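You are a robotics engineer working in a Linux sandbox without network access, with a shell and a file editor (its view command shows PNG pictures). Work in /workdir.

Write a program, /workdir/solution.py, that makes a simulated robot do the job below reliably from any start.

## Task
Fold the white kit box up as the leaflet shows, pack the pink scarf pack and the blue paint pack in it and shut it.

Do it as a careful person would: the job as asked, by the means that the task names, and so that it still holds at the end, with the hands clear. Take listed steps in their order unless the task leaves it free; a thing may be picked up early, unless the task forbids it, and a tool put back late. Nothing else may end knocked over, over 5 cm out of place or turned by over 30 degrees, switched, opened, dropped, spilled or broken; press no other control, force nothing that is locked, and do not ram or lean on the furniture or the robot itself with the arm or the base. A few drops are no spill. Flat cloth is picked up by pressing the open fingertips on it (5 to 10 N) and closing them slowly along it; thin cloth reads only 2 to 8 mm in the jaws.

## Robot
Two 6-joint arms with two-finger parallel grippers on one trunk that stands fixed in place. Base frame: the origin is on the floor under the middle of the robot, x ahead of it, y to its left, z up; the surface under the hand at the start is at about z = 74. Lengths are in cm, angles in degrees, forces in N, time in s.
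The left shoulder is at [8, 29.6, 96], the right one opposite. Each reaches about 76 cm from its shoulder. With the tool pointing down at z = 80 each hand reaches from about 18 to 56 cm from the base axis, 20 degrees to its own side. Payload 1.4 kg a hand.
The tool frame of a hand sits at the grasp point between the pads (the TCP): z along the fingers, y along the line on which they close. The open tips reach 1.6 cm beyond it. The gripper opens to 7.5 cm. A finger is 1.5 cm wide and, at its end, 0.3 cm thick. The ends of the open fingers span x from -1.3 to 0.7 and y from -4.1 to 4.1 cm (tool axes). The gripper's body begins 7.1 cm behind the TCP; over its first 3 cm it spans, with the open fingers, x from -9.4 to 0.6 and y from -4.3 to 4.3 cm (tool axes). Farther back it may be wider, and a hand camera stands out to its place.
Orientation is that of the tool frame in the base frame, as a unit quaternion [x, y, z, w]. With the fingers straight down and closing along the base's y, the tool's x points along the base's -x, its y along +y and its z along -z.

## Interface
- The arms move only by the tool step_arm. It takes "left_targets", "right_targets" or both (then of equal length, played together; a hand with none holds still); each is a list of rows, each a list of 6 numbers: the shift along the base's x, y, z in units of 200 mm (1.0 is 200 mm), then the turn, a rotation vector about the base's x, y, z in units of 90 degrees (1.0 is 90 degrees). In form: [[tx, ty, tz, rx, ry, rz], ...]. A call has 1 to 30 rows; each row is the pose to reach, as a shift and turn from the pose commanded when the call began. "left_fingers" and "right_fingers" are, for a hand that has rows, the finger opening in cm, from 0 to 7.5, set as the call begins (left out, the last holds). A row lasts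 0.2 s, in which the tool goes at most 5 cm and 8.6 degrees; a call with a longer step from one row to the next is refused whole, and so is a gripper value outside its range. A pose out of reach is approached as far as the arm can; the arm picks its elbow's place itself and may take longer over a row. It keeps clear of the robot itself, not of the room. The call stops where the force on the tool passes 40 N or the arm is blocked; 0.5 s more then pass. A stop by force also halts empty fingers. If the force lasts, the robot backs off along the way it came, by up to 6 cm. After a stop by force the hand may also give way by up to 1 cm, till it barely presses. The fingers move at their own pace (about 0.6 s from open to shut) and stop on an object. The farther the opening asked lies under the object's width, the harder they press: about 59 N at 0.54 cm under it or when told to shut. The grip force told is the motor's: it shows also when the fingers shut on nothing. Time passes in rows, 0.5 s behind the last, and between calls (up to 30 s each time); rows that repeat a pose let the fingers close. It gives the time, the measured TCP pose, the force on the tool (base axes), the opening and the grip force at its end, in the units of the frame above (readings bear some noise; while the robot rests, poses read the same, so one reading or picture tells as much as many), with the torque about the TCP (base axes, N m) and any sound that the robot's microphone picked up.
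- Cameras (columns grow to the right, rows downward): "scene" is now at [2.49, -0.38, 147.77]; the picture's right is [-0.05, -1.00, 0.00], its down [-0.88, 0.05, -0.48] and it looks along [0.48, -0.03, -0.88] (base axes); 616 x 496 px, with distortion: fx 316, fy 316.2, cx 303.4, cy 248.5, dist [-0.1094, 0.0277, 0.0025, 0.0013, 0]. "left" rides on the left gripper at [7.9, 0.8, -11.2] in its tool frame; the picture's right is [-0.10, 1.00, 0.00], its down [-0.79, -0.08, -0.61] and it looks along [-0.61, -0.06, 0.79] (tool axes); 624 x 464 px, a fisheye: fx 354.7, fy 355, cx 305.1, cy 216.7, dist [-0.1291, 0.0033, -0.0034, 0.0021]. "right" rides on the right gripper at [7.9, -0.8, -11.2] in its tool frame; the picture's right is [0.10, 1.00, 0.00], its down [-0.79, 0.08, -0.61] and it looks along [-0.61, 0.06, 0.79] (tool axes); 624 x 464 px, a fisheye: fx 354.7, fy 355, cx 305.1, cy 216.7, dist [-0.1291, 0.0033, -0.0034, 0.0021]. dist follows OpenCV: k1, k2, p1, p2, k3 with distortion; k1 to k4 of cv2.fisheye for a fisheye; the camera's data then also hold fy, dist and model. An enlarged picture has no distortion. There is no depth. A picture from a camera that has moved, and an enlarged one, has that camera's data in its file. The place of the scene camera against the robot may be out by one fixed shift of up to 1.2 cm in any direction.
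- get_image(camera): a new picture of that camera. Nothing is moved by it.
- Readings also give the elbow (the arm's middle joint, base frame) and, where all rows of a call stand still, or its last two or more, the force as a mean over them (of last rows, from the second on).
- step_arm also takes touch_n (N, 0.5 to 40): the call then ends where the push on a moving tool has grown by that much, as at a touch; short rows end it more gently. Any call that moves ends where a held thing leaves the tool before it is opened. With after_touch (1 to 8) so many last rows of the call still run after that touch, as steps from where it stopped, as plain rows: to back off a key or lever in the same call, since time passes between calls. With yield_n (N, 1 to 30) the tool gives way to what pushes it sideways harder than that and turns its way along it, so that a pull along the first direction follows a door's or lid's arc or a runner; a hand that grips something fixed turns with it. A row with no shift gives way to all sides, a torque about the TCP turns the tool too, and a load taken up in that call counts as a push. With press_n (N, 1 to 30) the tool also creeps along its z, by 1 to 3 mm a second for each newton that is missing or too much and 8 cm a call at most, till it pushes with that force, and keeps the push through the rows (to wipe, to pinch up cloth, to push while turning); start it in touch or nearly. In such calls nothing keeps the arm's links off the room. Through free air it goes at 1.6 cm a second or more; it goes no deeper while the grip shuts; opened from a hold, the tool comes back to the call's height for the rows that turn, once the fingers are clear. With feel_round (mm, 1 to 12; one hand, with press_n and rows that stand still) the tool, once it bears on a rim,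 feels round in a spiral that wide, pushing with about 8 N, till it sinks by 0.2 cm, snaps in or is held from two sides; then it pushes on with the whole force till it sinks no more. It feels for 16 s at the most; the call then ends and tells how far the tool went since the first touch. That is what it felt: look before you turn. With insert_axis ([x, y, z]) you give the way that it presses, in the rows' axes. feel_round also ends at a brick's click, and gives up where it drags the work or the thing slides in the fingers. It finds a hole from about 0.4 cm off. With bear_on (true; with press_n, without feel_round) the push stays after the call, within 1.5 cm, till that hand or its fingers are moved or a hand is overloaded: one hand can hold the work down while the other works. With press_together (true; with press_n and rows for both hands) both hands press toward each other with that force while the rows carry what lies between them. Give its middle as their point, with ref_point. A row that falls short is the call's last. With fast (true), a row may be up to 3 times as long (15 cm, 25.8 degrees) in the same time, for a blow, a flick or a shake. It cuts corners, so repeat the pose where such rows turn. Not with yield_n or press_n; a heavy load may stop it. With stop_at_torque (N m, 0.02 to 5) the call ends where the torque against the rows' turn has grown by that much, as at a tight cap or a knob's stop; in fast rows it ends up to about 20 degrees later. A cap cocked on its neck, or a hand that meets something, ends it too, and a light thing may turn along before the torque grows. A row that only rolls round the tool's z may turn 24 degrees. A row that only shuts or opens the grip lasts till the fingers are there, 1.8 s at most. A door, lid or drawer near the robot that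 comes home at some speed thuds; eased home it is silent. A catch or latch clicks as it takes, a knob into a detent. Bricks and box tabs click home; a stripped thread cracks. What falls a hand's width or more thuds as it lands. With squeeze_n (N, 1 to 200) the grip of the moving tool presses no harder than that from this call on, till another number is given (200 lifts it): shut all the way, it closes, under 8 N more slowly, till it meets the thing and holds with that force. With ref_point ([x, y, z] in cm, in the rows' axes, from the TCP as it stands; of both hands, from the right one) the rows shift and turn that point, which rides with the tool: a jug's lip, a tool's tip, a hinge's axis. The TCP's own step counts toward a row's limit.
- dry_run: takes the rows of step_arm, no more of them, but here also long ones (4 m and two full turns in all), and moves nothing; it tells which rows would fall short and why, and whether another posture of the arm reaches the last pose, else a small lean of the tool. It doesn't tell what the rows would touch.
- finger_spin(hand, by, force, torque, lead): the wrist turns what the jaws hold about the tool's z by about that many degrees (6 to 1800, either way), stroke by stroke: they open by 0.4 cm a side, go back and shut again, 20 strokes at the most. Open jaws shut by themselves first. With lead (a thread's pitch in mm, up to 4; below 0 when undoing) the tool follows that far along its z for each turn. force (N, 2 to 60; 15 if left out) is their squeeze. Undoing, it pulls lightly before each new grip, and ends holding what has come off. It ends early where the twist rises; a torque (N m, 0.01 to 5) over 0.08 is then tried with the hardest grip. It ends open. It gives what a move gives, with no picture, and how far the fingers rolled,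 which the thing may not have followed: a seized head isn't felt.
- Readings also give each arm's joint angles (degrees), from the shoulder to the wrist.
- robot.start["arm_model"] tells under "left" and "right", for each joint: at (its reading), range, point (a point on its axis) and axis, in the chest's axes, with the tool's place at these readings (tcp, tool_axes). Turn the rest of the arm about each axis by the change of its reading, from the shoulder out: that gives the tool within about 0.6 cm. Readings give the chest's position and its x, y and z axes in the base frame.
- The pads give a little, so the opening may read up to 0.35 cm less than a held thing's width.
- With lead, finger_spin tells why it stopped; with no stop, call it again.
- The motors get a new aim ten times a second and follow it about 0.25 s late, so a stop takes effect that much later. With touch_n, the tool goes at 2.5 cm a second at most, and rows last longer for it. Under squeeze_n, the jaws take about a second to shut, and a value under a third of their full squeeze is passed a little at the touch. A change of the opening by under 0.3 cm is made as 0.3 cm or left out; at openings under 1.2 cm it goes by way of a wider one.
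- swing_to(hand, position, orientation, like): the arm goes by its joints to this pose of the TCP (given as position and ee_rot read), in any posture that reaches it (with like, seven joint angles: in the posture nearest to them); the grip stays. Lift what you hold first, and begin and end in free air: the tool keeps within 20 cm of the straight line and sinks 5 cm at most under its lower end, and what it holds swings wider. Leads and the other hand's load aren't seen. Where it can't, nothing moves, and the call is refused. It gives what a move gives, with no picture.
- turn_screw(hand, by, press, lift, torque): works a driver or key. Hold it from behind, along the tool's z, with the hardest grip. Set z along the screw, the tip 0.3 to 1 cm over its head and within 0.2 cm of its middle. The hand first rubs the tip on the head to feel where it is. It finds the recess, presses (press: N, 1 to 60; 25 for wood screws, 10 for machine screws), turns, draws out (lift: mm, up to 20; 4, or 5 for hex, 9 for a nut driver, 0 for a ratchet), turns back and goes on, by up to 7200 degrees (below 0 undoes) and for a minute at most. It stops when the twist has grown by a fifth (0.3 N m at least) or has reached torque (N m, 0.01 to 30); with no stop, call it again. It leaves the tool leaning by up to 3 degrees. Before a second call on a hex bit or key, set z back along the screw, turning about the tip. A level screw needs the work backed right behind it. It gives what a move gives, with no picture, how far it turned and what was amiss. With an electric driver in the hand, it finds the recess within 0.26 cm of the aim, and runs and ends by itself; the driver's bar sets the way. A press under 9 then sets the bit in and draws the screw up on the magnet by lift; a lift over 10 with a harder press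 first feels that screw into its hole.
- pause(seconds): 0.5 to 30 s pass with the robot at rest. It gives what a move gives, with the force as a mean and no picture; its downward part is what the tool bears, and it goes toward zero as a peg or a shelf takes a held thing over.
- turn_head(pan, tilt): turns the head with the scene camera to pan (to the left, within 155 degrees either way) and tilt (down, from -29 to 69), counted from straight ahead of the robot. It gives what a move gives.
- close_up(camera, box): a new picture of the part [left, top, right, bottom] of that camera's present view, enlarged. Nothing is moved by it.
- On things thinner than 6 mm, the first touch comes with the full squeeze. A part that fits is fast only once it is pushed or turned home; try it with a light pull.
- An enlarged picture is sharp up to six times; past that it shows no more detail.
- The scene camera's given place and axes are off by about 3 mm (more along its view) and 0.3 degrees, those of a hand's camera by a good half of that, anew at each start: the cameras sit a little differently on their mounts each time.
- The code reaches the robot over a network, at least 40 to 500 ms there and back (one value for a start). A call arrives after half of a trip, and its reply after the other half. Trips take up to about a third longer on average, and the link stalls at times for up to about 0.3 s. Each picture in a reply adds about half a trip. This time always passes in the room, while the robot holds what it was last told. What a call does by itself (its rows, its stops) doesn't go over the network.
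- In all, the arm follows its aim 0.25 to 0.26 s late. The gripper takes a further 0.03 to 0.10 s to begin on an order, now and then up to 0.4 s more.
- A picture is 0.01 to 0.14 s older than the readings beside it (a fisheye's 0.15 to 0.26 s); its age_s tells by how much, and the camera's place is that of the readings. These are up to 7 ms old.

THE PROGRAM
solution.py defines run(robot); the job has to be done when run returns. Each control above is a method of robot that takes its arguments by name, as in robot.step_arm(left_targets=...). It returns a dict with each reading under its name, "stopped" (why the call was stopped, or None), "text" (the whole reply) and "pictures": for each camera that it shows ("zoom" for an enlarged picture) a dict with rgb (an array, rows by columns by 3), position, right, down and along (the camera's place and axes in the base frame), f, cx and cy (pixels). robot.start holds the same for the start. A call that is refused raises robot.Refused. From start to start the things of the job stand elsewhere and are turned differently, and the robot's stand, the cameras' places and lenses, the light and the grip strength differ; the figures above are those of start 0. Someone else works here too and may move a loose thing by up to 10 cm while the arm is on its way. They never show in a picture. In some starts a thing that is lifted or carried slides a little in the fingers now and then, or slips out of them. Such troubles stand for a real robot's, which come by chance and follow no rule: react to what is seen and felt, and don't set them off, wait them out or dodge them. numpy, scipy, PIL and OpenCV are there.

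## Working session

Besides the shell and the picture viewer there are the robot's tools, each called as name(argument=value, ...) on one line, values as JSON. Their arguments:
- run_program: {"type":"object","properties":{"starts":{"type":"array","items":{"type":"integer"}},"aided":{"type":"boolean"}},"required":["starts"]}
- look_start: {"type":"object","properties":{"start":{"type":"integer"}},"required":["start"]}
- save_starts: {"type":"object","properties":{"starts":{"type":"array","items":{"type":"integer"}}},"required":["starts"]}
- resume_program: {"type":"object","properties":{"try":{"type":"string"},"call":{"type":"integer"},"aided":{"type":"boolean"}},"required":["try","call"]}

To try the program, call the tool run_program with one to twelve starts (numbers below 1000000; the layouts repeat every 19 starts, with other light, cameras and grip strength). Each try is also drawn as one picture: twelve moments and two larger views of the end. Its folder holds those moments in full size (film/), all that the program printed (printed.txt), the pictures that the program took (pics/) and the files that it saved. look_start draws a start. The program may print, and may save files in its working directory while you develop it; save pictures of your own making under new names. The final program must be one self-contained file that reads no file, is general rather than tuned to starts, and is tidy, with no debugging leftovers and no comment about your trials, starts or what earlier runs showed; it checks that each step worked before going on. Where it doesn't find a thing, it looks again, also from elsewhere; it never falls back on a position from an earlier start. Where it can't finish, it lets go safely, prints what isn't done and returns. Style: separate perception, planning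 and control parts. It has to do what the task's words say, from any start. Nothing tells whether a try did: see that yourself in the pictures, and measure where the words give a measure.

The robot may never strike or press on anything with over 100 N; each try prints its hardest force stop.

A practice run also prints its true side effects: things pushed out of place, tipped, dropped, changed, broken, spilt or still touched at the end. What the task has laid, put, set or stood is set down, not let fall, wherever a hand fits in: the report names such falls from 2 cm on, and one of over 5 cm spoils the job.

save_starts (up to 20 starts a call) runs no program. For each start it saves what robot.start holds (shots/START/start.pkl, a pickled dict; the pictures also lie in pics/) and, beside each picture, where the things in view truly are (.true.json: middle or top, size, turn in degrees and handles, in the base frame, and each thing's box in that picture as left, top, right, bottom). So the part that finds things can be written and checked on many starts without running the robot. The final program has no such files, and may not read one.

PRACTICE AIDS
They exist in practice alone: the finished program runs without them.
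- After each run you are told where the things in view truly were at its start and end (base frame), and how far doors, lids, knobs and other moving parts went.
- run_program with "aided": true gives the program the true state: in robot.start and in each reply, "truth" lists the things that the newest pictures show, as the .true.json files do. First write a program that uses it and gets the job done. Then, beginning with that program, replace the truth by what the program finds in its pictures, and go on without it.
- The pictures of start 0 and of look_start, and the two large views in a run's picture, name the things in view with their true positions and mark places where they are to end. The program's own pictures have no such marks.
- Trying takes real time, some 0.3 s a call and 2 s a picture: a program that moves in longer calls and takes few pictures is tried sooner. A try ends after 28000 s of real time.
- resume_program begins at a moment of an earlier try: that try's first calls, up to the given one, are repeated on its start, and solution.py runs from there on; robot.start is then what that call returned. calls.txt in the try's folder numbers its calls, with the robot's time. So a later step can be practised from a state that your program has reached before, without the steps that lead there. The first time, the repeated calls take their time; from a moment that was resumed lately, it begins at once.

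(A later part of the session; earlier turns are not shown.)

run_program(starts=[23,25,26,29,30,31], aided=true)

```text
start 23: the program ran to its end; ended at 1018 s after 596 calls; force stops 3, the hardest at 40 N; side effects: none; picture: runs/094_start23/film.png
truly, at the start (base frame, cm): white kit box middle [38.9, -6.0, 74.1], turned 109.0 degrees; pink scarf pack middle [56.4, 13.8, 75.0], turned -49.0 degrees; white kit box inside top [38.8, -6.0, 74.3], turned 109.0 degrees; blue paint pack middle [70.2, 9.5, 74.9], turned 57.0 degrees; white kit box back wall middle [28.8, -9.5, 74.1], turned to -0.0 degrees (shut 90.0, open 0.0); white kit box left back ear middle [32.5, -20.0, 74.1], turned to 0.0 degrees (shut 90.0, open 0.0); white kit box right back ear middle [25.2, 1.1, 74.1], turned to 0.0 degrees (shut 90.0, open 0.0); white kit box lid middle [19.2, -12.8, 74.1], turned to -0.0 degrees (shut 90.0, open 0.0); white kit box left side middle [42.6, -16.6, 74.1], turned to -0.0 degrees (shut 90.0, open 0.0); white kit box right side middle [35.2, 4.6, 74.1], turned to 0.0 degrees (shut 90.0, open 0.0); white kit box right front ear middle [45.4, 8.2, 74.1], turned to -0.0 degrees (shut 90.0, open 0.0); white kit box left lid wing middle [22.2, -22.5, 74.1], turned to 0.0 degrees (shut 90.0, open 0.0); white kit box right lid wing middle [15.5, -3.3, 74.1], turned to 0.0 degrees (shut 90.0, open 0.0); white kit box front wall middle [49.1, -2.4, 74.1], turned to -0.0 degrees (shut 90.0, open 0.0); white kit box left front ear middle [52.7, -13.0, 74.1], turned to -0.0 degrees (shut 90.0, open 0.0); white kit box wall top middle [51.8, -1.5, 74.1], turned to -0.0 degrees (shut 90.0, open 0.0)
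truly, at the end (base frame, cm): white kit box middle [29.6, -8.2, 74.1], turned 143.0 degrees; pink scarf pack middle [32.1, -10.7, 75.3], turned -128.0 degrees; white kit box inside top [29.5, -8.3, 74.3], turned 143.0 degrees; blue paint pack middle [70.2, 9.5, 74.9], turned 57.0 degrees; kit box leaflet middle [47.5, -39.6, 87.3], turned -144.0 degrees; white kit box left lid wing middle [24.7, -31.2, 74.2], turned to 0.2 degrees (shut 90.0, open 0.0); white kit box left back ear middle [29.3, -18.1, 76.7], turned to 85.5 degrees (shut 90.0, open 0.0); white kit box lid middle [16.9, -24.8, 74.2], turned to -0.1 degrees (shut 90.0, open 0.0); white kit box lid flap middle [10.9, -32.5, 74.2], turned to 0.1 degrees (shut 90.0, open 0.0); white kit box back wall middle [23.1, -16.7, 74.2], turned to 0.1 degrees (shut 90.0, open 0.0); white kit box left side middle [36.5, -13.4, 76.7], turned to 89.0 degrees (shut 90.0, open 0.0); white kit box right back ear middle [20.1, -10.9, 76.7], turned to 87.9 degrees (shut 90.0, open 0.0); white kit box left front ear middle [38.9, -5.4, 76.7], turned to 89.6 degrees (shut 90.0, open 0.0); white kit box wall top middle [34.3, -1.9, 79.3], turned to 87.0 degrees (shut 90.0, open 0.0); white kit box right side middle [22.7, -2.9, 76.7], turned to 89.0 degrees (shut 90.0, open 0.0); white kit box right front ear middle [29.8, 1.6, 76.7], turned to 89.6 degrees (shut 90.0, open 0.0)
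truly, parts that move: white kit box back wall turns from 90 (shut) to 0 (open) degrees: -0 at the start, -7 to 2.6 on the way, 0.1 at the end; white kit box left back ear turns from 90 (shut) to 0 (open) degrees: 0 at the start, -26.2 to 144.7 on the way, 85.5 at the end; white kit box right back ear turns from 90 (shut) to 0 (open) degrees: 0 at the start, -24.9 to 149.4 on the way, 87.9 at the end; white kit box lid turns from 90 (shut) to 0 (open) degrees: -0 at the start, -0.3 to 5.3 on the way, -0.1 at the end; white kit box left side turns from 90 (shut) to 0 (open) degrees: -0 at the start, -0 to 145.6 on the way, 89 at the end; white kit box right side turns from 90 (shut) to 0 (open) degrees: 0 at the start, 0 to 145.2 on the way, 89 at the end; white kit box right front ear turns from 90 (shut) to 0 (open) degrees: -0 at the start, -24.9 to 149.6 on the way, 89.6 at the end; white kit box left lid wing turns from 90 (shut) to 0 (open) degrees: 0 at the start, 0 to 0.2 on the way, 0.2 at the end
t wing, li

start 25: the program ran to its end; ended at 1270 s after 708 calls; force stops 0; side effects: none; picture: runs/094_start25/film.png
truly, at the start (base frame, cm): white kit box middle [32.1, -19.9, 74.1], turned 111.0 degrees; pink scarf pack middle [49.9, 10.9, 75.0], turned 33.0 degrees; white kit box inside top [31.9, -20.0, 74.3], turned 111.0 degrees; blue paint pack middle [59.4, 4.5, 74.9], turned 163.0 degrees; white kit box front wall middle [42.1, -16.1, 74.1], turned to -0.0 degrees (shut 90.0, open 0.0); white kit box left side middle [36.1, -30.4, 74.1], turned to -0.0 degrees (shut 90.0, open 0.0); white kit box back wall middle [22.0, -23.7, 74.1], turned to -0.0 degrees (shut 90.0, open 0.0); white kit box wall top middle [44.8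, -15.1, 74.1], turned to -0.0 degrees (shut 90.0, open 0.0); white kit box right side middle [28.1, -9.4, 74.1], turned to 0.0 degrees (shut 90.0, open 0.0); white kit box left front ear middle [46.1, -26.6, 74.1], turned to -0.0 degrees (shut 90.0, open 0.0); white kit box inner wall middle [47.5, -14.1, 74.1], turned to -0.0 degrees (shut 90.0, open 0.0); white kit box right front ear middle [38.1, -5.6, 74.1], turned to -0.0 degrees (shut 90.0, open 0.0); white kit box left back ear middle [26.1, -34.2, 74.1], turned to 0.0 degrees (shut 90.0, open 0.0); white kit box right back ear middle [18.1, -13.3, 74.1], turned to 0.0 degrees (shut 90.0, open 0.0); white kit box lid middle [12.5, -27.4, 74.1], turned to -0.0 degrees (shut 90.0, open 0.0); white kit box left lid wing middle [15.8, -37.0, 74.1], turned to 0.0 degrees (shut 90.0, open 0.0)
truly, at the end (base frame, cm): white kit box middle [48.7, -1.5, 74.1], turned 157.0 degrees; pink scarf pack middle [45.5, -0.5, 75.3], turned -112.0 degrees; white kit box inside top [48.7, -1.7, 74.3], turned 157.0 degrees; blue paint pack middle [51.9, -3.5, 75.2], turned -113.0 degrees; white kit box lid flap middle [42.2, -17.2, 93.7], turned to 50.7 degrees (shut 90.0, open 0.0); kit box leaflet middle [46.7, -49.0, 87.3], turned -144.0 degrees; white kit box lid middle [43.0, -15.2, 84.8], turned to 20.3 degrees (shut 90.0, open 0.0); white kit box right lid wing middle [36.1, -10.5, 85.9], turned to 91.8 degrees (shut 90.0, open 0.0); white kit box left lid wing middle [51.6, -17.1, 85.9], turned to 76.4 degrees (shut 90.0, open 0.0); white kit box back wall middle [44.9, -10.7, 76.0], turned to 45.8 degrees (shut 90.0, open 0.0); white kit box right back ear middle [40.3, -6.6, 76.7], turned to 88.0 degrees (shut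 90.0, open 0.0); white kit box left back ear middle [51.0, -11.1, 76.8], turned to 86.9 degrees (shut 90.0, open 0.0); white kit box right side middle [40.7, 1.8, 76.7], turned to 89.1 degrees (shut 90.0, open 0.0); white kit box wall top middle [51.8, 5.7, 79.3], turned to 86.2 degrees (shut 90.0, open 0.0); white kit box front wall middle [51.9, 6.0, 76.7], turned to 89.4 degrees (shut 90.0, open 0.0)
truly, parts that move: white kit box front wall turns from 90 (shut) to 0 (open) degrees: -0 at the start, -16.3 to 90.5 on the way, 89.4 at the end; white kit box left side turns from 90 (shut) to 0 (open) degrees: -0 at the start, -0 to 145.6 on the way, 88.9 at the end; white kit box back wall turns from 90 (shut) to 0 (open) degrees: -0 at the start, -7.5 to 91 on the way, 45.8 at the end; white kit box wall top turns from 90 (shut) to 0 (open) degrees: -0 at the start, -0.1 to 97.6 on the way, 86.2 at the end; white kit box right side turns from 90 (shut) to 0 (open) degrees: 0 at the start, 0 to 147.1 on the way, 89.1 at the end; white kit box left front ear turns from 90 (shut) to 0 (open) degrees: -0 at the start, -26 to 149.5 on the way, 89.6 at the end; white kit box inner wall turns from 90 (shut) to 0 (open) degrees: -0 at the start, -0.1 to 105.1 on the way, 92.9 at the end; white kit box right front ear turns from 90 (shut) to 0 (open) degrees: -0 at the start, -29.1 to 143.4 on the way, 89.6 at the end
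t the lid.

start 26: the program ran to its end; ended at 1423 s after 721 calls; force stops 3, the hardest at 40 N; side effects: none; picture: runs/094_start26/film.png
truly, at the start (base frame, cm): white kit box middle [36.0, -9.8, 74.1], turned 112.0 degrees; pink scarf pack middle [51.8, 14.3, 75.0], turned 13.0 degrees; white kit box inside top [35.9, -9.9, 74.3], turned 112.0 degrees; blue paint pack middle [72.9, 7.3, 74.9], turned -24.0 degrees; white kit box back wall middle [26.1, -13.9, 74.1], turned to -0.0 degrees (shut 90.0, open 0.0); white kit box left back ear middle [30.4, -24.2, 74.1], turned to 0.0 degrees (shut 90.0, open 0.0); white kit box left side middle [40.3, -20.2, 74.1], turned to -0.0 degrees (shut 90.0, open 0.0); white kit box right back ear middle [21.9, -3.5, 74.1], turned to 0.0 degrees (shut 90.0, open 0.0); white kit box right side middle [31.8, 0.6, 74.1], turned to 0.0 degrees (shut 90.0, open 0.0); white kit box lid middle [16.6, -17.7, 74.1], turned to 0.0 degrees (shut 90.0, open 0.0); white kit box front wall middle [46.0, -5.8, 74.1], turned to -0.0 degrees (shut 90.0, open 0.0); white kit box left lid wing middle [20.2, -27.3, 74.1], turned to 0.0 degrees (shut 90.0, open 0.0); white kit box right lid wing middle [12.5, -8.4, 74.1], turned to 0.0 degrees (shut 90.0, open 0.0); white kit box wall top middle [48.6, -4.7, 74.1], turned to -0.0 degrees (shut 90.0, open 0.0); white kit box left front ear middle [50.2, -16.2, 74.1], turned to -0.0 degrees (shut 90.0, open 0.0); white kit box right front ear middle [41.8, 4.6, 74.1], turned to -0.0 degrees (shut 90.0, open 0.0)
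truly, at the end (base frame, cm): white kit box middle [31.5, -10.7, 74.1], turned 157.0 degrees; pink scarf pack middle [28.0, -9.8, 75.3], turned -113.0 degrees; white kit box inside top [31.4, -10.9, 74.3], turned 157.0 degrees; blue paint pack middle [72.4, 7.4, 74.9], turned -24.0 degrees; white kit box left lid wing middle [32.5, -34.3, 74.2], turned to 0.4 degrees (shut 90.0, open 0.0); white kit box lid flap middle [19.4, -38.9, 74.2], turned to 0.3 degrees (shut 90.0, open 0.0); white kit box lid middle [23.2, -30.0, 74.2], turned to -0.0 degrees (shut 90.0, open 0.0); white kit box left back ear middle [33.7, -20.3, 76.7], turned to 87.9 degrees (shut 90.0, open 0.0); white kit box back wall middle [27.2, -20.6, 74.2], turned to 0.0 degrees (shut 90.0, open 0.0); white kit box right lid wing middle [13.8, -26.3, 74.2], turned to 0.6 degrees (shut 90.0, open 0.0); white kit box right back ear middle [23.0, -15.7, 76.7], turned to 88.2 degrees (shut 90.0, open 0.0); white kit box left side middle [39.4, -14.1, 76.7], turned to 89.2 degrees (shut 90.0, open 0.0); kit box leaflet middle [60.0, -30.3, 87.3], turned -129.0 degrees; white kit box right side middle [23.5, -7.3, 76.7], turned to 89.2 degrees (shut 90.0, open 0.0); white kit box wall top middle [34.5, -3.5, 79.3], turned to 89.1 degrees (shut 90.0, open 0.0); white kit box left front ear middle [39.8, -5.8, 76.7], turned to 89.6 degrees (shut 90.0, open 0.0)
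truly, parts that move: white kit box back wall turns from 90 (shut) to 0 (open) degrees: -0 at the start, -7.1 to 3.5 on the way, 0 at the end; white kit box left back ear turns from 90 (shut) to 0 (open) degrees: 0 at the start, -19.8 to 148.8 on the way, 87.9 at the end; white kit box left side turns from 90 (shut) to 0 (open) degrees: -0 at the start, -0 to 142.4 on the way, 89.2 at the end; white kit box right back ear turns from 90 (shut) to 0 (open) degrees: 0 at the start, -19.4 to 149.2 on the way, 88.2 at the end; white kit box right side turns from 90 (shut) to 0 (open) degrees: 0 at the start, 0 to 143.1 on the way, 89.2 at the end; white kit box lid turns from 90 (shut) to 0 (open) degrees: 0 at the start, -0.1 to 5.4 on the way, -0 at the end; white kit box front wall turns from 90 (shut) to 0 (open) degrees: -0 at the start, -2.9 to 90.6 on the way, 89.4 at the end; white kit box left lid wing turns from 90 (shut) to 0 (open) degrees: 0 at the start, 0 to 0.5 on the way, 0.4 at the end
t wing, li

start 29: the program ran to its end; ended at 1557 s after 778 calls; force stops 0; side effects: none; picture: runs/094_start29/film.png
truly, at the start (base frame, cm): white kit box middle [31.9, -9.0, 74.1], turned 132.0 degrees; pink scarf pack middle [59.5, -1.1, 75.0], turned -75.0 degrees; white kit box inside top [31.8, -9.1, 74.3], turned 132.0 degrees; blue paint pack middle [67.4, 8.6, 74.9], turned 153.0 degrees; white kit box right front ear middle [32.4, 6.5, 74.1], turned to -0.0 degrees (shut 90.0, open 0.0); white kit box back wall middle [23.9, -16.2, 74.1], turned to -0.0 degrees (shut 90.0, open 0.0); white kit box left back ear middle [31.5, -24.5, 74.1], turned to 0.0 degrees (shut 90.0, open 0.0); white kit box left side middle [39.4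, -17.3, 74.1], turned to 0.0 degrees (shut 90.0, open 0.0); white kit box right side middle [24.4, -0.7, 74.1], turned to -0.0 degrees (shut 90.0, open 0.0); white kit box wall top middle [42.0, 0.1, 74.1], turned to -0.0 degrees (shut 90.0, open 0.0); white kit box inner wall middle [44.1, 2.0, 74.1], turned to -0.0 degrees (shut 90.0, open 0.0); white kit box front wall middle [39.9, -1.8, 74.1], turned to -0.0 degrees (shut 90.0, open 0.0); white kit box lid middle [16.4, -23.0, 74.1], turned to 0.0 degrees (shut 90.0, open 0.0); white kit box right back ear middle [16.5, -7.8, 74.1], turned to 0.0 degrees (shut 90.0, open 0.0); white kit box left lid wing middle [22.9, -30.8, 74.1], turned to 0.0 degrees (shut 90.0, open 0.0); white kit box left front ear middle [47.4, -10.1, 74.1], turned to -0.0 degrees (shut 90.0, open 0.0)
truly, at the end (base frame, cm): white kit box middle [47.7, 9.3, 74.1], turned 155.0 degrees; pink scarf pack middle [50.8, 7.3, 75.3], turned -116.0 degrees; kit box leaflet middle [50.6, -39.6, 87.3], turned -141.0 degrees; white kit box right front ear middle [45.9, 18.9, 76.7], turned to 89.6 degrees (shut 90.0, open 0.0); white kit box right side middle [39.9, 13.1, 76.7], turned to 89.7 degrees (shut 90.0, open 0.0); white kit box right lid wing middle [40.2, 12.4, 76.9], turned to 90.6 degrees (shut 90.0, open 0.0); white kit box wall top middle [51.1, 16.4, 79.3], turned to 84.0 degrees (shut 90.0, open 0.0); white kit box front wall middle [51.3, 16.7, 76.7], turned to 89.5 degrees (shut 90.0, open 0.0); white kit box inner wall middle [51.0, 16.1, 76.8], turned to 95.1 degrees (shut 90.0, open 0.0); white kit box lid flap middle [50.8, 15.7, 76.5], turned to 85.0 degrees (shut 90.0, open 0.0); white kit box lid middle [47.4, 8.7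, 78.9], turned to 94.8 degrees (shut 90.0, open 0.0); white kit box right back ear middle [39.1, 4.8, 76.7], turned to 89.6 degrees (shut 90.0, open 0.0)
truly, parts that move: white kit box right front ear turns from 90 (shut) to 0 (open) degrees: -0 at the start, -25.8 to 149.2 on the way, 89.6 at the end; white kit box back wall turns from 90 (shut) to 0 (open) degrees: -0 at the start, -0.9 to 90.5 on the way, 87.7 at the end; white kit box left back ear turns from 90 (shut) to 0 (open) degrees: 0 at the start, -16.8 to 148.8 on the way, 89.6 at the end; white kit box left side turns from 90 (shut) to 0 (open) degrees: 0 at the start, 0 to 142.2 on the way, 89.7 at the end; white kit box right side turns from 90 (shut) to 0 (open) degrees: -0 at the start, -0 to 145.5 on the way, 89.7 at the end; white kit box wall top turns from 90 (shut) to 0 (open) degrees: -0 at the start, -0.3 to 98.3 on the way, 84 at the end; white kit box inner wall turns from 90 (shut) to 0 (open) degrees: -0 at the start, -0.1 to 110.5 on the way, 95.1 at the end; white kit box front wall turns from 90 (shut) to 0 (open) degrees: -0 at the start, -9.9 to 90.6 on the way, 89.5 at the end
 and shut.

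start 30: the program ran to its end; ended at 1300 s after 718 calls; force stops 0; side effects: none; picture: runs/094_start30/film.png
truly, at the start (base frame, cm): white kit box middle [34.6, -14.5, 74.1], turned 130.0 degrees; pink scarf pack middle [57.3, 13.0, 75.0], turned 72.0 degrees; white kit box inside top [34.4, -14.7, 74.3], turned 130.0 degrees; blue paint pack middle [62.9, -2.5, 74.9], turned -33.0 degrees; white kit box back wall middle [26.3, -21.4, 74.1], turned to -0.0 degrees (shut 90.0, open 0.0); white kit box right side middle [27.4, -5.9, 74.1], turned to 0.0 degrees (shut 90.0, open 0.0); white kit box right back ear middle [19.2, -12.8, 74.1], turned to 0.0 degrees (shut 90.0, open 0.0); white kit box left side middle [41.7, -23.2, 74.1], turned to 0.0 degrees (shut 90.0, open 0.0); white kit box left back ear middle [33.5, -30.0, 74.1], turned to 0.0 degrees (shut 90.0, open 0.0); white kit box lid middle [18.5, -27.9, 74.1], turned to 0.0 degrees (shut 90.0, open 0.0); white kit box front wall middle [42.8, -7.7, 74.1], turned to -0.0 degrees (shut 90.0, open 0.0); white kit box right lid wing middle [11.7, -20.3, 74.1], turned to 0.0 degrees (shut 90.0, open 0.0); white kit box right front ear middle [35.7, 0.9, 74.1], turned to -0.0 degrees (shut 90.0, open 0.0); kit box leaflet middle [45.9, -38.6, 87.3], turned -142.0 degrees; white kit box wall top middle [45.0, -5.8, 74.1], turned to -0.0 degrees (shut 90.0, open 0.0); white kit box left lid wing middle [24.7, -35.9, 74.1], turned to 0.0 degrees (shut 90.0, open 0.0)
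truly, at the end (base frame, cm): white kit box middle [52.5, 1.6, 74.1], turned 123.0 degrees; pink scarf pack middle [50.8, 4.6, 75.3], turned 31.0 degrees; white kit box inside top [52.4, 1.5, 74.3], turned 123.0 degrees; blue paint pack middle [55.1, -1.7, 75.2], turned -147.0 degrees; kit box leaflet middle [45.9, -38.6, 87.3], turned -142.0 degrees; white kit box left lid wing middle [39.1, -16.8, 76.1], turned to 89.0 degrees (shut 90.0, open 0.0); white kit box lid flap middle [27.9, -14.2, 76.1], turned to 70.5 degrees (shut 90.0, open 0.0); white kit box lid middle [34.9, -9.7, 74.1], turned to -0.0 degrees (shut 90.0, open 0.0); white kit box right side middle [47.8, 8.9, 76.7], turned to 89.2 degrees (shut 90.0, open 0.0); white kit box right lid wing middle [30.2, -3.0, 76.1], turned to 89.9 degrees (shut 90.0, open 0.0); white kit box left back ear middle [48.9, -7.5, 76.7], turned to 86.5 degrees (shut 90.0, open 0.0); white kit box right back ear middle [42.7, 2.2, 76.7], turned to 86.9 degrees (shut 90.0, open 0.0); white kit box back wall middle [43.5, -4.2, 74.1], turned to 0.0 degrees (shut 90.0, open 0.0)
truly, parts that move: white kit box back wall turns from 90 (shut) to 0 (open) degrees: -0 at the start, -1.9 to 2.7 on the way, 0 at the end; white kit box right side turns from 90 (shut) to 0 (open) degrees: 0 at the start, 0 to 147.3 on the way, 89.2 at the end; white kit box right back ear turns from 90 (shut) to 0 (open) degrees: 0 at the start, -29.7 to 148.3 on the way, 86.9 at the end; white kit box left side turns from 90 (shut) to 0 (open) degrees: 0 at the start, 0 to 145.6 on the way, 91 at the end; white kit box left back ear turns from 90 (shut) to 0 (open) degrees: 0 at the start, -26 to 147.7 on the way, 86.5 at the end; white kit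 box lid turns from 90 (shut) to 0 (open) degrees: 0 at the start, -0.8 to 1.5 on the way, -0 at the end; white kit box front wall turns from 90 (shut) to 0 (open) degrees: -0 at the start, -10.6 to 90.5 on the way, 89.4 at the end; white kit box right lid wing turns from 90 (shut) to 0 (open) degrees: 0 at the start, 0 to 151.6 on the way, 89.9 at the end
t the lid.

start 31: the program ran to its end; ended at 1392 s after 663 calls; force stops 1, the hardest at 40 N; side effects: none; picture: runs/094_start31/film.png
truly, at the start (base frame, cm): white kit box middle [34.9, -14.7, 74.1], turned 145.0 degrees; pink scarf pack middle [44.5, 11.6, 75.0], turned -174.0 degrees; white kit box inside top [34.8, -14.8, 74.3], turned 145.0 degrees; blue paint pack middle [68.9, 2.8, 74.9], turned -53.0 degrees; white kit box back wall middle [28.7, -23.4, 74.1], turned to -0.0 degrees (shut 90.0, open 0.0); white kit box right back ear middle [19.6, -16.9, 74.1], turned to 0.0 degrees (shut 90.0, open 0.0); white kit box right side middle [25.8, -8.2, 74.1], turned to 0.0 degrees (shut 90.0, open 0.0); white kit box left back ear middle [37.9, -29.8, 74.1], turned to 0.0 degrees (shut 90.0, open 0.0); white kit box lid middle [22.8, -31.7, 74.1], turned to 0.0 degrees (shut 90.0, open 0.0); white kit box left side middle [44.1, -21.1, 74.1], turned to 0.0 degrees (shut 90.0, open 0.0); white kit box front wall middle [41.1, -5.9, 74.1], turned to -0.0 degrees (shut 90.0, open 0.0); white kit box right lid wing middle [14.3, -26.1, 74.1], turned to 0.0 degrees (shut 90.0, open 0.0); white kit box right front ear middle [32.0, 0.6, 74.1], turned to -0.0 degrees (shut 90.0, open 0.0); white kit box wall top middle [42.8, -3.5, 74.1], turned to -0.0 degrees (shut 90.0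, open 0.0); white kit box left lid wing middle [30.9, -37.9, 74.1], turned to 0.0 degrees (shut 90.0, open 0.0); white kit box left front ear middle [50.3, -12.3, 74.1], turned to -0.0 degrees (shut 90.0, open 0.0)
truly, at the end (base frame, cm): white kit box middle [30.0, -12.4, 74.1], turned 164.0 degrees; pink scarf pack middle [26.3, -11.9, 75.3], turned 75.0 degrees; white kit box inside top [30.0, -12.5, 74.3], turned 164.0 degrees; blue paint pack middle [65.4, 0.5, 76.0], turned -56.0 degrees; white kit box left lid wing middle [34.0, -35.6, 74.2], turned to 0.5 degrees (shut 90.0, open 0.0); white kit box lid middle [24.3, -32.5, 74.2], turned to -0.0 degrees (shut 90.0, open 0.0); white kit box lid flap middle [21.7, -41.9, 74.2], turned to 0.1 degrees (shut 90.0, open 0.0); white kit box left back ear middle [33.5, -21.6, 76.7], turned to 88.0 degrees (shut 90.0, open 0.0); white kit box back wall middle [27.1, -22.7, 74.2], turned to 0.0 degrees (shut 90.0, open 0.0); white kit box right lid wing middle [14.5, -30.0, 74.2], turned to 0.1 degrees (shut 90.0, open 0.0); white kit box right back ear middle [22.2, -18.4, 76.7], turned to 87.7 degrees (shut 90.0, open 0.0); white kit box left side middle [38.4, -14.7, 76.7], turned to 89.0 degrees (shut 90.0, open 0.0); kit box leaflet middle [58.4, -31.4, 87.3], turned -129.0 degrees; white kit box right side middle [21.6, -10.0, 76.7], turned to 89.0 degrees (shut 90.0, open 0.0); white kit box wall top middle [32.1, -4.8, 79.3], turned to 86.5 degrees (shut 90.0, open 0.0); white kit box inner wall middle [32.0, -5.2, 76.8], turned to 92.6 degrees (shut 90.0, open 0.0)
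truly, parts that move: white kit box back wall turns from 90 (shut) to 0 (open) degrees: -0 at the start, -3.7 to 1.3 on the way, 0 at the end; white kit box right back ear turns from 90 (shut) to 0 (open) degrees: 0 at the start, -27.9 to 148.1 on the way, 87.7 at the end; white kit box right side turns from 90 (shut) to 0 (open) degrees: 0 at the start, 0 to 146.6 on the way, 89 at the end; white kit box left back ear turns from 90 (shut) to 0 (open) degrees: 0 at the start, -27.9 to 149.4 on the way, 88 at the end; white kit box lid turns from 90 (shut) to 0 (open) degrees: 0 at the start, -0.1 to 2.8 on the way, -0 at the end; white kit box left side turns from 90 (shut) to 0 (open) degrees: 0 at the start, 0 to 146.7 on the way, 89 at the end; white kit box front wall turns from 90 (shut) to 0 (open) degrees: -0 at the start, -5.1 to 90.5 on the way, 89.4 at the end; white kit box right lid wing turns from 90 (shut) to 0 (open) degrees: 0 at the start, 0 to 0.1 on the way, 0.1 at the end
t wing, li
```

```bash
cd /workdir; python3 tools/lb.py 094
```

```text
094_start23 => @(39 -6 19) lRS4 lRS12 lRS30 RS^ cRS lLS12 lLS30 LS^ cLS [210 RBE !reach] cRBE [246 lwalltop14 !STOP[253] the arm was blocked ( WT=23/14] RFE cRFE LFE cLFE slide@(30 -8 55) LBE cLBE [378 raisefront FW=36/51 WT=52/41 IW=21/7] [397 rollfrontover !STOP[400] the force on the tool IW=21/7] rollfrontover pressfront packpink    MOVED pink (57 14) (32 -10) (32 -11) drawbluenearer drawbluenearer drawbluenearer [506 drawbluenearer !STOP[512] the force on the tool] drawbluenearer drawbluenearer [551 drawbluenearer !STOP[557] the force on the tool] drawbluenearer [582 drawbluenearer !! could not draw the blue paint pack nearer. Not d]
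094_start25 => @(32 -20 21) lRS10 lRS31 RS^ cRS lLS26 LS^ cLS LBE cLBE [221 lwalltop18 !STOP[228] the arm was blocked (] RFE cRFE cRFE slide@(36 -12 64) RBE cRBE LFE cLFE slide@(32 -14 68) raisefront rollfrontover pressfront packpink    MOVED pink (49 11) (29 -13) (29 -13) drawbluenearer    MOVED blue (59 5) (48 7) (48 7) packblue    MOVED blue (48 7) (36 -16) (36 -16) lLW8 lLW35 LW^ slide@(44 -6 62) [541 lflap29 !STOP[549] the held thing left t] flap^ lRW10 lRW34 RW^ cRW cLW raiselid [676 shutlid !STOP[692] the held thing left t ERR(-13.5 -54.1 -31.0) !! no way was found to shut the lid. Not done: shut BW=95/46 L=1/20 F=88/51 LW=84/76]
094_start26 => @(35 -9 22) ERR(-1.1 0.5 0.1) [71 lRS10 ERR(-1.2 0.5 0.2)] [84 lRS30 !STOP[93] the held thing left t ERR(-1.2 0.6 -0.3)] [101 RS^ !STOP[108] the force on the tool ERR(-1.2 0.5 -0.3)] [116 RS^ ERR(-1.2 0.5 0.0)] [128 cRS ERR(-1.2 0.5 0.1)] [148 lLS24 ERR(-1.1 0.5 0.1)] [161 LS^ ERR(-1.1 0.5 0.3)] [176 cLS ERR(-1.1 0.5 0.2)] [196 RBE ERR(-1.1 0.5 0.1)] [213 cRBE ERR(-1.1 0.5 0.2)] [230 lwalltop !STOP[237] the arm was blocked ( ERR(-1.1 0.5 0.3)] [245 lwalltop4 !STOP[253] the arm was blocked ( ERR(-1.1 0.5 0.3)] [262 lwalltop17 !STOP[270] the arm was blocked ( ERR(-1.2 0.5 0.4) WT=32/17] [279 RFE ERR(-1.1 0.5 0.3)] [296 cRFE ERR(-1.1 0.5 0.3)] [313 LFE !STOP[322] the force on the tool ERR(-1.1 0.5 -0.1) WT=28/17 IW=-8/3] [336 LBE ERR(-1.0 0.5 -0.1)] [353 cLBE ERR(-1.1 0.6 -0.3)] [370 LFE ERR(-1.0 0.5 -0.2)] [388 cLFE !STOP[393] the arm was blocked; ERR(-1.0 0.5 -0.2)] [401 cLFE !STOP[406] the arm was blocked; ERR(-1.1 0.5 -0.2)] [414 slide@(30 -10 67) ERR(-1.1 0.5 -0.1) IW=-7/3] [425 cLFE !STOP[430] the arm was blocked ( ERR(-1.0 0.5 -0.1) IW=-7/3] [438 cLFE !STOP[443] the arm was blocked ( ERR(-1.0 0.5 0.0) IW=-7/3] [451 cLFE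 !STOP[456] the arm was blocked ( ERR(-1.1 0.5 0.1) IW=-7/3] [464 cLFE !STOP[469] the arm was blocked; ERR(-1.1 0.5 0.1) IW=-7/3] [477 cLFE ERR(-1.1 0.5 0.1) IW=-7/3] [494 raisefront ERR(-1.0 0.5 -0.1) WT=50/42] [514 rollfrontover !STOP[524] the force on the tool ERR(-1.0 0.5 -0.2)] [535 rollfrontover ERR(-1.0 0.5 -0.2)] [563 pressfront ERR(-1.1 0.5 -0.1)] [577 packpink ERR(-1.1 0.5 -0.1)]    MOVED pink (51 15) (27 -9) (28 -10) [596 drawbluenearer ERR(-1.1 0.5 -0.1)] [609 drawbluenearer ERR(-1.1 0.5 -0.1)] [623 drawbluenearer ERR(-1.1 0.5 -0.1)] [637 drawbluenearer ERR(-1.0 0.5 -0.1)] [651 drawbluenearer ERR(-1.1 0.5 -0.1)] [665 drawbluenearer ERR(-1.0 0.5 -0.1)] [679 drawbluenearer ERR(-1.1 0.5 -0.1)] [693 drawbluenearer ERR(-1.1 0.5 -0.1)] [707 drawbluenearer ERR(-1.1 0.5 -0.1) !! could not draw the blue paint pack nearer. Not d]
094_start29 => @(32 -9 42) lLS8 lLS29 LS^ cLS slide@(36 -10 55) lRS9 lRS29 RS^ cRS LBE cLBE lwalltop14 RFE cRFE LFE cLFE slide@(42 -0 66) RBE cRBE raisefront rollfrontover pressfront drawbluenearer    MOVED blue (67 9) (54 20) (54 20) packblue    MOVED blue (54 20) (38 1) (38 1) drawpinknearer    MOVED pink (59 -1) (54 -14) (55 -14) drawpinknearer    MOVED pink (54 -14) (52 -16) (52 -16) packpink    MOVED pink (52 -16) (45 -2) (45 -2) lflap11 [519 lflap32 !STOP[527] the held thing left t] flap^ lRW6 lRW24 [576 RW^ !! the right fingers read 0.00 cm] lRW39 RW^ cRW slide@(48 10 55) lLW11 [664 lLW30 !STOP[672] the held thing left t] [680 LW^ !STOP[687] the held thing left t] cLW slide@(48 10 64) raiselid(e4) [749 shutlid !STOP[765] the held thing left t !! The box is folded, packed and shut. BW=96/88 L=81/95 F=70/85]
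094_start30 => @(34 -14 40) lRS8 lRS31 [108 RS^ !STOP[116] the held thing left t] cRS slide@(36 -12 28) lLS15 [171 lLS32 !STOP[179] the held thing left t] LS^ cLS LBE cLBE [257 lwalltop9 !STOP[265] the arm was blocked (] RFE cRFE LFE cLFE slide@(38 -14 30) RBE cRBE [389 lwalltop12 WT=24/12 IW=-7/2] [402 slide@(32 -8 60) IW=-7/2] [413 raisefront IW=11/3] rollfrontover pressfront drawpinknearer packpink    MOVED pink (53 15) (29 -7) (30 -7) drawbluenearer    MOVED blue (62 -2) (47 10) (48 10) packblue    MOVED blue (47 10) (36 -10) (36 -10) [534 slide@(52 -2 30) ERR(-0.9 0.1 0.4)] lflap25 [562 flap^ ERR(-1.0 0.1 0.4)] [579 lRW17 ERR(-0.9 0.1 0.6)] [594 lRW36 ERR(-0.9 0.1 0.7)] [609 RW^ ERR(-0.9 0.0 0.4)] [626 cRW ERR(-0.9 0.1 0.3)] [650 slide@(52 1 33) ERR(-1.0 0.1 -0.1)] [663 lLW12 ERR(-1.0 0.1 -0.1)] [678 LW^ ERR(-0.9 0.1 -0.2)] [695 cLW ERR(-0.9 0.1 -0.2) !! no way was found to raise the lid. Not done: rai]
094_start31 => @(35 -14 55) lRS15 lRS34 [101 RS^ !STOP[109] the held thing left t] cRS lLS22 [153 LS^ !STOP[160] the held thing left t] cLS LBE cLBE [225 lwalltop17 !STOP[232] the arm was blocked (] [240 RFE !STOP[245] the arm was blocked;] [253 RFE !STOP[258] the arm was blocked;] [266 RFE !STOP[271] the arm was blocked;] RFE cRFE slide@(42 -10 50) RBE cRBE slide@(32 -14 68) LFE [387 cLFE !STOP[392] the arm was blocked;] [400 cLFE !STOP[405] the arm was blocked;] slide@(32 -10 68) [424 cLFE !STOP[429] the arm was blocked (] cLFE slide@(30 -12 74) raisefront rollfrontover pressfront packpink    MOVED pink (44 12) (26 -12) (26 -12) drawbluenearer drawbluenearer [571 drawbluenearer !STOP[577] the force on the tool] drawbluenearer drawbluenearer    MOVED blue (67 2) (66 1) (65 0) [615 drawbluenearer !! the blue paint pack has been moved] [627 drawbluenearer !! the blue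 paint pack has been moved] [639 drawbluenearer !! the blue paint pack has been moved] [651 drawbluenearer !! the blue paint pack has been moved]
```

```bash
cd /workdir; python3 tools/lg.py 094_start23 460 520; python3 tools/lg.py 094_start23 t 492;  python3 tools/lg.py 094_start23 t 506; python3 tools/lg.py 094_start26 t 596; python3 tools/lg.py 094_start31 540 620; cat src/1_model.py | sed -n 1,260p
```

```text
== 094_start23
464 draw blue paint pack nearer L e24 c-13 => @(30 -8 52)
478 draw blue paint pack nearer L e24 c-13 =>
492 draw blue paint pack nearer L e25 c-13 =>
506 draw blue paint pack nearer L e25 c-13 !STOP[512] the force on the tool passed it !! stopped in row 5 (left hand): the force on the tool passed its limit  =>
[492] 633s > draw the blue paint pack nearer left e25 c-13 
 [494] l (34.7 -21.4 7.3)w0.00 F (5 -11 -2) box (-0.4 -0.0 0.1) 0 
 [496] l (34.7 -21.5 2.5)w0.00 F (-3 12 3) box (-0.4 -0.0 0.1) 0 
 [497] l (34.7 -21.1 1.8)w0.00 F (2 -8 4) box (-0.4 -0.0 0.1) 0 
 [498] l (29.2 -2.9 0.2)w0.00 F (1 -6 -0) box (-0.4 -0.0 0.1) 0 
 [499] l (29.6 -4.1 6.7)w0.00 F (-0 0 -3) box (-0.4 -0.0 0.1) 0 
 [500] l (35.5 29.1 22.4)w0.00 F (-3 -0 -3) box (-0.4 -0.0 0.1) 0 
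[501] 643s =: at (29.8 -7.8 52.5) err (0.2 0.4 -0.5) WT=72/87
[506] 650s > draw the blue paint pack nearer left e25 c-13 
 [508] l (34.6 -21.2 7.2)w0.00 F (-4 13 1) box (-0.4 -0.0 0.1) 0 
 [510] l (35.0 -21.4 2.5)w0.00 F (-3 6 1) box (-0.4 -0.0 0.1) 0 
 [511] l (34.8 -21.2 1.8)w0.00 F (1 0 5) box (-0.4 -0.0 0.1) 0 
 [512] STOP stopped in row 5 (left hand): the force on the tool passed its limit a
 [512] l (34.0 -19.1 0.8)w0.00 F (-0 -2 1) box (-0.4 -0.0 0.1) 0 
 [513] l (34.0 -19.0 0.7)w0.00 F (2 -6 -3) box (-0.4 -0.0 0.1) 0 
 [514] r (-24.6 -17.2 22.5)w0.00 F (0 -0 1) box (-0.4 -0.0 0.1) 0 
 PRINT draw the blue paint pack nearer: stopped in row 5 (left hand): the force on the tool passed its limit at 40 N (the readings are from after the 
 [515] l (33.9 -19.1 0.8)w0.00 F (1 -2 0) box (-0.4 -0.0 0.1) 0 
 [516] l (34.0 -18.9 8.4)w0.00 F (2 -5 -2) box (-0.4 -0.0 0.1) 0 
[518] 659s =: at (29.8 -7.8 52.5) err (0.2 0.4 -0.5) WT=72/87
[596] 768s > draw the blue paint pack nearer left e30 c-7 
 [597] l (32.6 -27.0 7.2)w0.00 F (-1 4 1) box (-0.0 -1.1 0.1) 0 
 [599] l (32.7 -27.2 2.6)w0.00 F (-0 1 1) box (-0.0 -1.1 0.1) 0 
 [600] l (32.7 -26.8 1.5)w0.00 F (-2 7 6) box (-0.0 -1.1 0.1) 0 
 [601] l (27.8 -4.0 -0.1)w0.00 F (-1 0 4) box (-0.0 -1.1 0.1) 0 
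 [602] l (27.6 -5.8 6.8)w0.00 F (-1 1 -2) box (-0.0 -1.1 0.1) 0 
 [603] l (43.5 21.1 22.1)w0.00 F (-3 1 -4) box (-0.0 -1.1 0.1) 0 
[604] 776s =: at (30.4 -10.2 66.9) err (-1.1 0.5 -0.1) WT=70/89
== 094_start31
543 draw blue paint pack nearer L e23 c-13 => @(30 -12 74)
557 draw blue paint pack nearer L e23 c-13 =>
571 draw blue paint pack nearer L e23 c-13 !STOP[577] the force on the tool passed it !! stopped in row 5 (left hand): the force on the tool passed its limit  =>
588 draw blue paint pack nearer L e30 c-12 =>
602 draw blue paint pack nearer L e30 c-13 =>
   MOVED blue (67 2) (66 1) (65 0)
615 draw blue paint pack nearer R e25 c-13 !! the blue paint pack has been moved
"""Folds a mailer box up from its flat blank, packs two packs into it and shuts it.

The file has five parts: models, perception, planning, control and the steps of the job.
Lengths are in cm, angles in degrees and forces in N.  The box frame has its origin on the table
under the middle of the box's base; its axes are u (toward the front wall), v and z (up).
"""
import copy
import itertools
from collections import Counter, namedtuple
from contextlib import suppress

import cv2
import numpy as np
from scipy import ndimage
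from scipy.optimize import least_squares, minimize
from scipy.spatial import cKDTree
from scipy.spatial.transform import Rotation


class Trouble(Exception):
    """The job cannot be finished."""


class Retry(Exception):
    """A step has to be planned anew from a fresh look."""


# ======================================================================================= models

X, Y, Z = np.eye(3)
TABLE = 74.0
SIGN = {'left': 1, 'right': -1}
OTHER = {'left': 'right', 'right': 'left'}


def dot(a, b):
    return (a * b).sum(-1)


def norm(v):
    return np.linalg.norm(v, axis=-1)


def unit(v):
    return v / (norm(v)[..., None] + 1e-12)


def sin(angle):
    return np.sin(np.radians(angle))


def cos(angle):
    return np.cos(np.radians(angle))


def atan(y, x):
    return np.degrees(np.arctan2(y, x))


def wrap(angle):
    return (angle + 180) % 360 - 180


def heading(angle):
    """Level unit vector(s) at this angle from the first axis."""
    return np.stack([cos(angle), sin(angle), np.zeros(np.shape(angle))], -1)


def rising(angle):
    """Unit vector in the box's u-z plane, at this angle above u."""
    return np.array([cos(angle), 0, sin(angle)])


def rot(axis, angle):
    """Matrix (or stack of matrices) of a turn about a unit axis."""
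    x, y, z = axis
    skew = np.array([[0, -z, y], [z, 0, -x], [-y, x, 0.]])
    angle = np.asarray(angle)[..., None, None]
    return np.eye(3) + sin(angle) * skew + (1 - cos(angle)) * (skew @ skew)


def turn(vector):
    return Rotation.from_rotvec(np.radians(vector)).as_matrix()


def turn_vector(matrix):
    return np.degrees(Rotation.from_matrix(matrix).as_rotvec())


def down(yaw=0., pitch=0., roll=0.):
    """Tool pointing down, its body toward the heading yaw; pitch tips the fingers that way."""
    return rot(Z, yaw) @ rot(X, roll) @ rot(Y, -pitch) @ np.diag([-1., 1, -1])


def half_planes(outline):
    """Outward normals and offsets of the convex hull of points in the plane."""
    hull = cv2.convexHull(np.float32(outline))[:, 0].astype(float)
    along = unit(np.roll(hull, -1, 0) - hull)
    normals = np.c_[along[:, 1], -along[:, 0]]
    return normals, dot(normals, hull)


def outside(planes, points):
    """How far points lie outside a convex outline; below zero inside it."""
    normals, offsets = planes
    return (points[..., :2] @ normals.T - offsets).max(-1)


# ---------------------------------------------------------------------------------------- arms

TIP = np.array([0, 0, 1.6])
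WRIST = np.array([-4.4, 0, -16.63])
UPPER_ARM, FOREARM, FOREARM_BEND, WRIST_LINK = 26.4, 25.23, 103.77, 7.4
JOINT_MIN = np.array([-148, -88, 2, -88, 2, -118.])
JOINT_MAX = np.array([173, 118, 175, 88, 178, 118.])
JOINT_STIFFNESS = np.array([80, 80, 80, 10, 10, 10.])        # N m per radian
MOST_LAG = 12.7                                              # cm that the TCP may be behind its command
LINK_MASS = np.array([1.5, 1.0, 0.45, 0.9])
CHEST_FRONT, CHEST_Z, CHEST_HALF = 15.3, 82.55, 2.8

Chain = namedtuple('Chain', 'tcp axes joints joint_axes')


def shoulder(hand):
    return np.array([6, 30. * SIGN[hand], 96])


def inverse(hand, tcp, axes):
    """Joint angles for tool poses; NaN where a pose is out of reach."""
    sign, wrist = SIGN[hand], tcp + axes @ WRIST - shoulder(hand)
    azimuth = atan(wrist[..., 1], wrist[..., 0])
    out, across = heading(azimuth), heading(azimuth + 90)
    x, z = axes[..., 0], axes[..., 2]
    sideways = dot(z, across)
    link = unit(z - sideways[..., None] * across)
    link_angle = (atan(link[..., 2], dot(link, out)) + 270) % 360 - 270
    far = dot(wrist, out) - 2 - WRIST_LINK * dot(link, out)
    high = wrist[..., 2] - WRIST_LINK * link[..., 2]
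    span = np.hypot(far, high)
    opening = (span ** 2 + UPPER_ARM ** 2 - FOREARM ** 2) / (2 * span * UPPER_ARM)
    beyond = (span > UPPER_ARM + FOREARM + .7) | (span < 5)
    upper = atan(high, far) + np.degrees(np.arccos(np.where(beyond, np.nan, np.clip(opening, -1, 1))))
    q2 = 90 - upper
    q3 = FOREARM_BEND - q2 - atan(high - UPPER_ARM * sin(upper), far - UPPER_ARM * cos(upper))
    normal = np.cross(across, link)
    return np.stack([-sign * azimuth, q2, q3, 90 - q2 - q3 - link_angle,
                     90 + sign * np.degrees(np.arcsin(np.clip(sideways, -1, 1))),
                     -sign * atan(dot(x, np.cross(z, normal)), dot(x, normal))], -1)


def forward(hand, q):
    """Tool pose, joint places and joint axes for joint angles."""
    sign = SIGN[hand]
    out, across = heading(-sign * q[..., 0]), heading(90 - sign * q[..., 0])
    q2, q3, q4, q5, q6 = (q[..., k, None] for k in range(1, 6))

    def toward(elevation):
        return out * cos(elevation) + Z * sin(elevation)

    root = shoulder(hand) + 2 * out
    elbow = root + UPPER_ARM * toward(90 - q2)
    bend = elbow + FOREARM * toward(FOREARM_BEND - q2 - q3)
    link = toward(90 - q2 - q3 - q4)
    wrist, normal = bend + WRIST_LINK * link, np.cross(link, across)
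    z = link * cos(q5 - 90) + across * sign * sin(q5 - 90)
    x = -normal * cos(q6) + np.cross(z, normal) * sign * sin(q6)
    axes = np.stack([x, np.cross(z, x), z], -1)
    return Chain(wrist - axes @ WRIST, axes,
                 np.stack([root - 2 * out, root, elbow, bend, wrist, wrist], -2),
                 np.stack([-sign * Z + 0 * out, across, across, across, sign * normal, -sign * z], -2))


def joint_margin(q):
    """Degrees to the nearest joint's end, or eighths of a cm to the end of the arm's reach."""
    stretch = (UPPER_ARM + FOREARM) * (1 - cos((q[..., 2] + 90 - FOREARM_BEND) / 2))
    return np.nan_to_num(np.minimum(np.minimum(q - JOINT_MIN, JOINT_MAX - q).min(-1), 8 * stretch), nan=-50)


def give(hand, q, force, at=TIP):
    """The joint angles to command so that the tool's point `at` exerts a force, and the lag that this calls for."""
    chain = forward(hand, q)
    levers = np.cross(chain.joint_axes, ((chain.tcp + chain.axes @ at)[..., None, :] - chain.joints) / 100)
    angles = np.degrees(dot(levers, force[..., None, :]) / JOINT_STIFFNESS)
    lag = norm(forward(hand, q + angles).tcp - chain.tcp)
    return q + angles * (MOST_LAG / np.maximum(lag, MOST_LAG))[..., None], lag


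def gravity_torque(hand, q):
    chain = forward(hand, q)
    joints = chain.joints
    centres = np.concatenate([(joints[..., 1:4, :] + joints[..., 2:5, :]) / 2,
                              joints[..., 4:5, :] + 6 * chain.axes[..., None, :, 2]], -2)
    moments = np.cross((centres[..., None, :, :] - joints[..., None, :]) / 100, -9.81 * LINK_MASS[:, None] * Z)
    borne = np.arange(4) >= np.minimum(np.arange(6) - 1, 3)[:, None]
    return dot((moments * borne[..., None]).sum(-2), chain.joint_axes)


def both_sides(balls):
    return np.array([(x, sign * y, z, r) for x, y, z, r in balls for sign in ((1, -1) if y else (1,))])


# Balls (x, y, z, radius) that cover the open hand, for keeping off the trunk and the leaflet.
HAND_COVER = both_sides([(-1.33, 2.95, -2.48, 3.49), (-8.07, 4.64, -6.13, 2.85), (-.33, 4.69, -5.47, 2.64),
                         (.15, 3.85, 1.25, 1.43), (-4.5, 3.6, -10, 3.57), (8.69, 0, -12.13, 2.5),
                         (5.69, 0, -11.8, 2.1)])
COVER_RADII = np.r_[HAND_COVER[:, 3], 4.14, 4.14, 5.56, 3.6, 3.6, 3.6, 4.5]
HAND_CORNERS = both_sides([(-9.4, 4.3, -7.1, 0), (.6, 4.3, -7.1, 0), (10, 2, -10.5, 0)])[:, :3]
# Closer fitting balls of the forearm, the wrist link and the hand, for keeping the arms apart.
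FOREARM_BALLS = both_sides([(2.3, 0, 1.1, 3.3), (-.5, 0, -2.2, 4.6), (-1, 0, -8.2, 4.8), (-.7, 0, -16.2, 3.2),
                            (0, 0, -23.4, 5.2), (.3, 0, 1.7, 3.4)])
WRIST_BALLS = both_sides([(-.6, 0, -1.3, 3.9), (.1, 0, .9, 3.2), (-7.1, 0, .9, 2.9), (-6.9, 0, -1.9, 2.9)])
HAND_BALLS = both_sides([(8.6, 0, -12, 1.8), (4.5, 0, -12, 1.5), (-4.3, 0, -12.6, 2.8), (-9.2, 3.2, -7, 1.3),
                         (-4.6, 3.3, -8.3, 1.4), (0, 3.7, -7.3, 1.2), (-.3, 0, 0, 1), (-2, 0, -3.5, 1.8)])
BALL_RADII = np.r_[FOREARM_BALLS[:, 3], WRIST_BALLS[:, 3], HAND_BALLS[:, 3]]


def placed(origin, axes, points):
    return origin[..., None, :] + points[..., :3] @ np.swapaxes(axes, -1, -2)


def cover(chain):
    elbow, bend, wrist = (chain.joints[..., k, :] for k in (2, 3, 4))
    links = [wrist, (bend + wrist) / 2] + [bend + (elbow - bend) * k / 4 for k in range(5)]
    return np.concatenate([placed(chain.tcp, chain.axes, HAND_COVER), np.stack(links, -2)], -2)


def balls(chain):
    parts, across = [placed(chain.tcp, chain.axes, HAND_BALLS)], chain.joint_axes[..., 1, :]
    for k, link in ((4, WRIST_BALLS), (3, FOREARM_BALLS)):
        along = unit(chain.joints[..., k, :] - chain.joints[..., k - 1, :])
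        parts.insert(0, placed(chain.joints[..., k, :], np.stack([np.cross(across, along), across, along], -1), link))
    return np.concatenate(parts, -2)


def arm_gap(these, those):
    """Room between two arms, given by their balls."""
    gaps = norm(these[..., :, None, :] - those[..., None, :, :]) - BALL_RADII[:, None] - BALL_RADII
    return gaps.min((-1, -2))


def trunk_gap(centres):
    """Room between an arm's cover and the trunk."""
    x, y, z = np.moveaxis(centres, -1, 0)
    chest = np.hypot(np.maximum(x - CHEST_FRONT, 0), np.maximum(abs(z - CHEST_Z) - CHEST_HALF, 0))
    shoulders = np.sqrt((x - 6.6) ** 2 + (abs(y) - 30) ** 2 + (z - 96) ** 2) - 5
    return (np.minimum(chest, shoulders) - COVER_RADII).min(-1)


def fixture_gap(chain, centres):
    """Room between an arm (with its cover) and the trunk, and under the arm and the hand's body."""
    lowest = np.minimum((centres[..., 2] - COVER_RADII)[..., len(HAND_COVER):].min(-1),
                        placed(chain.tcp, chain.axes, HAND_CORNERS)[..., 2].min(-1))
    return np.minimum(trunk_gap(centres), lowest - TABLE)


def hand_gap(tip, axes, opening, points):
    """Room between a hand (wedge-shaped fingers, body and camera) and the nearest of the points."""
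    if not len(points):
        return np.full(tip.shape[:-1], 99.)
    local = (points - tip[..., None, :]) @ axes
```

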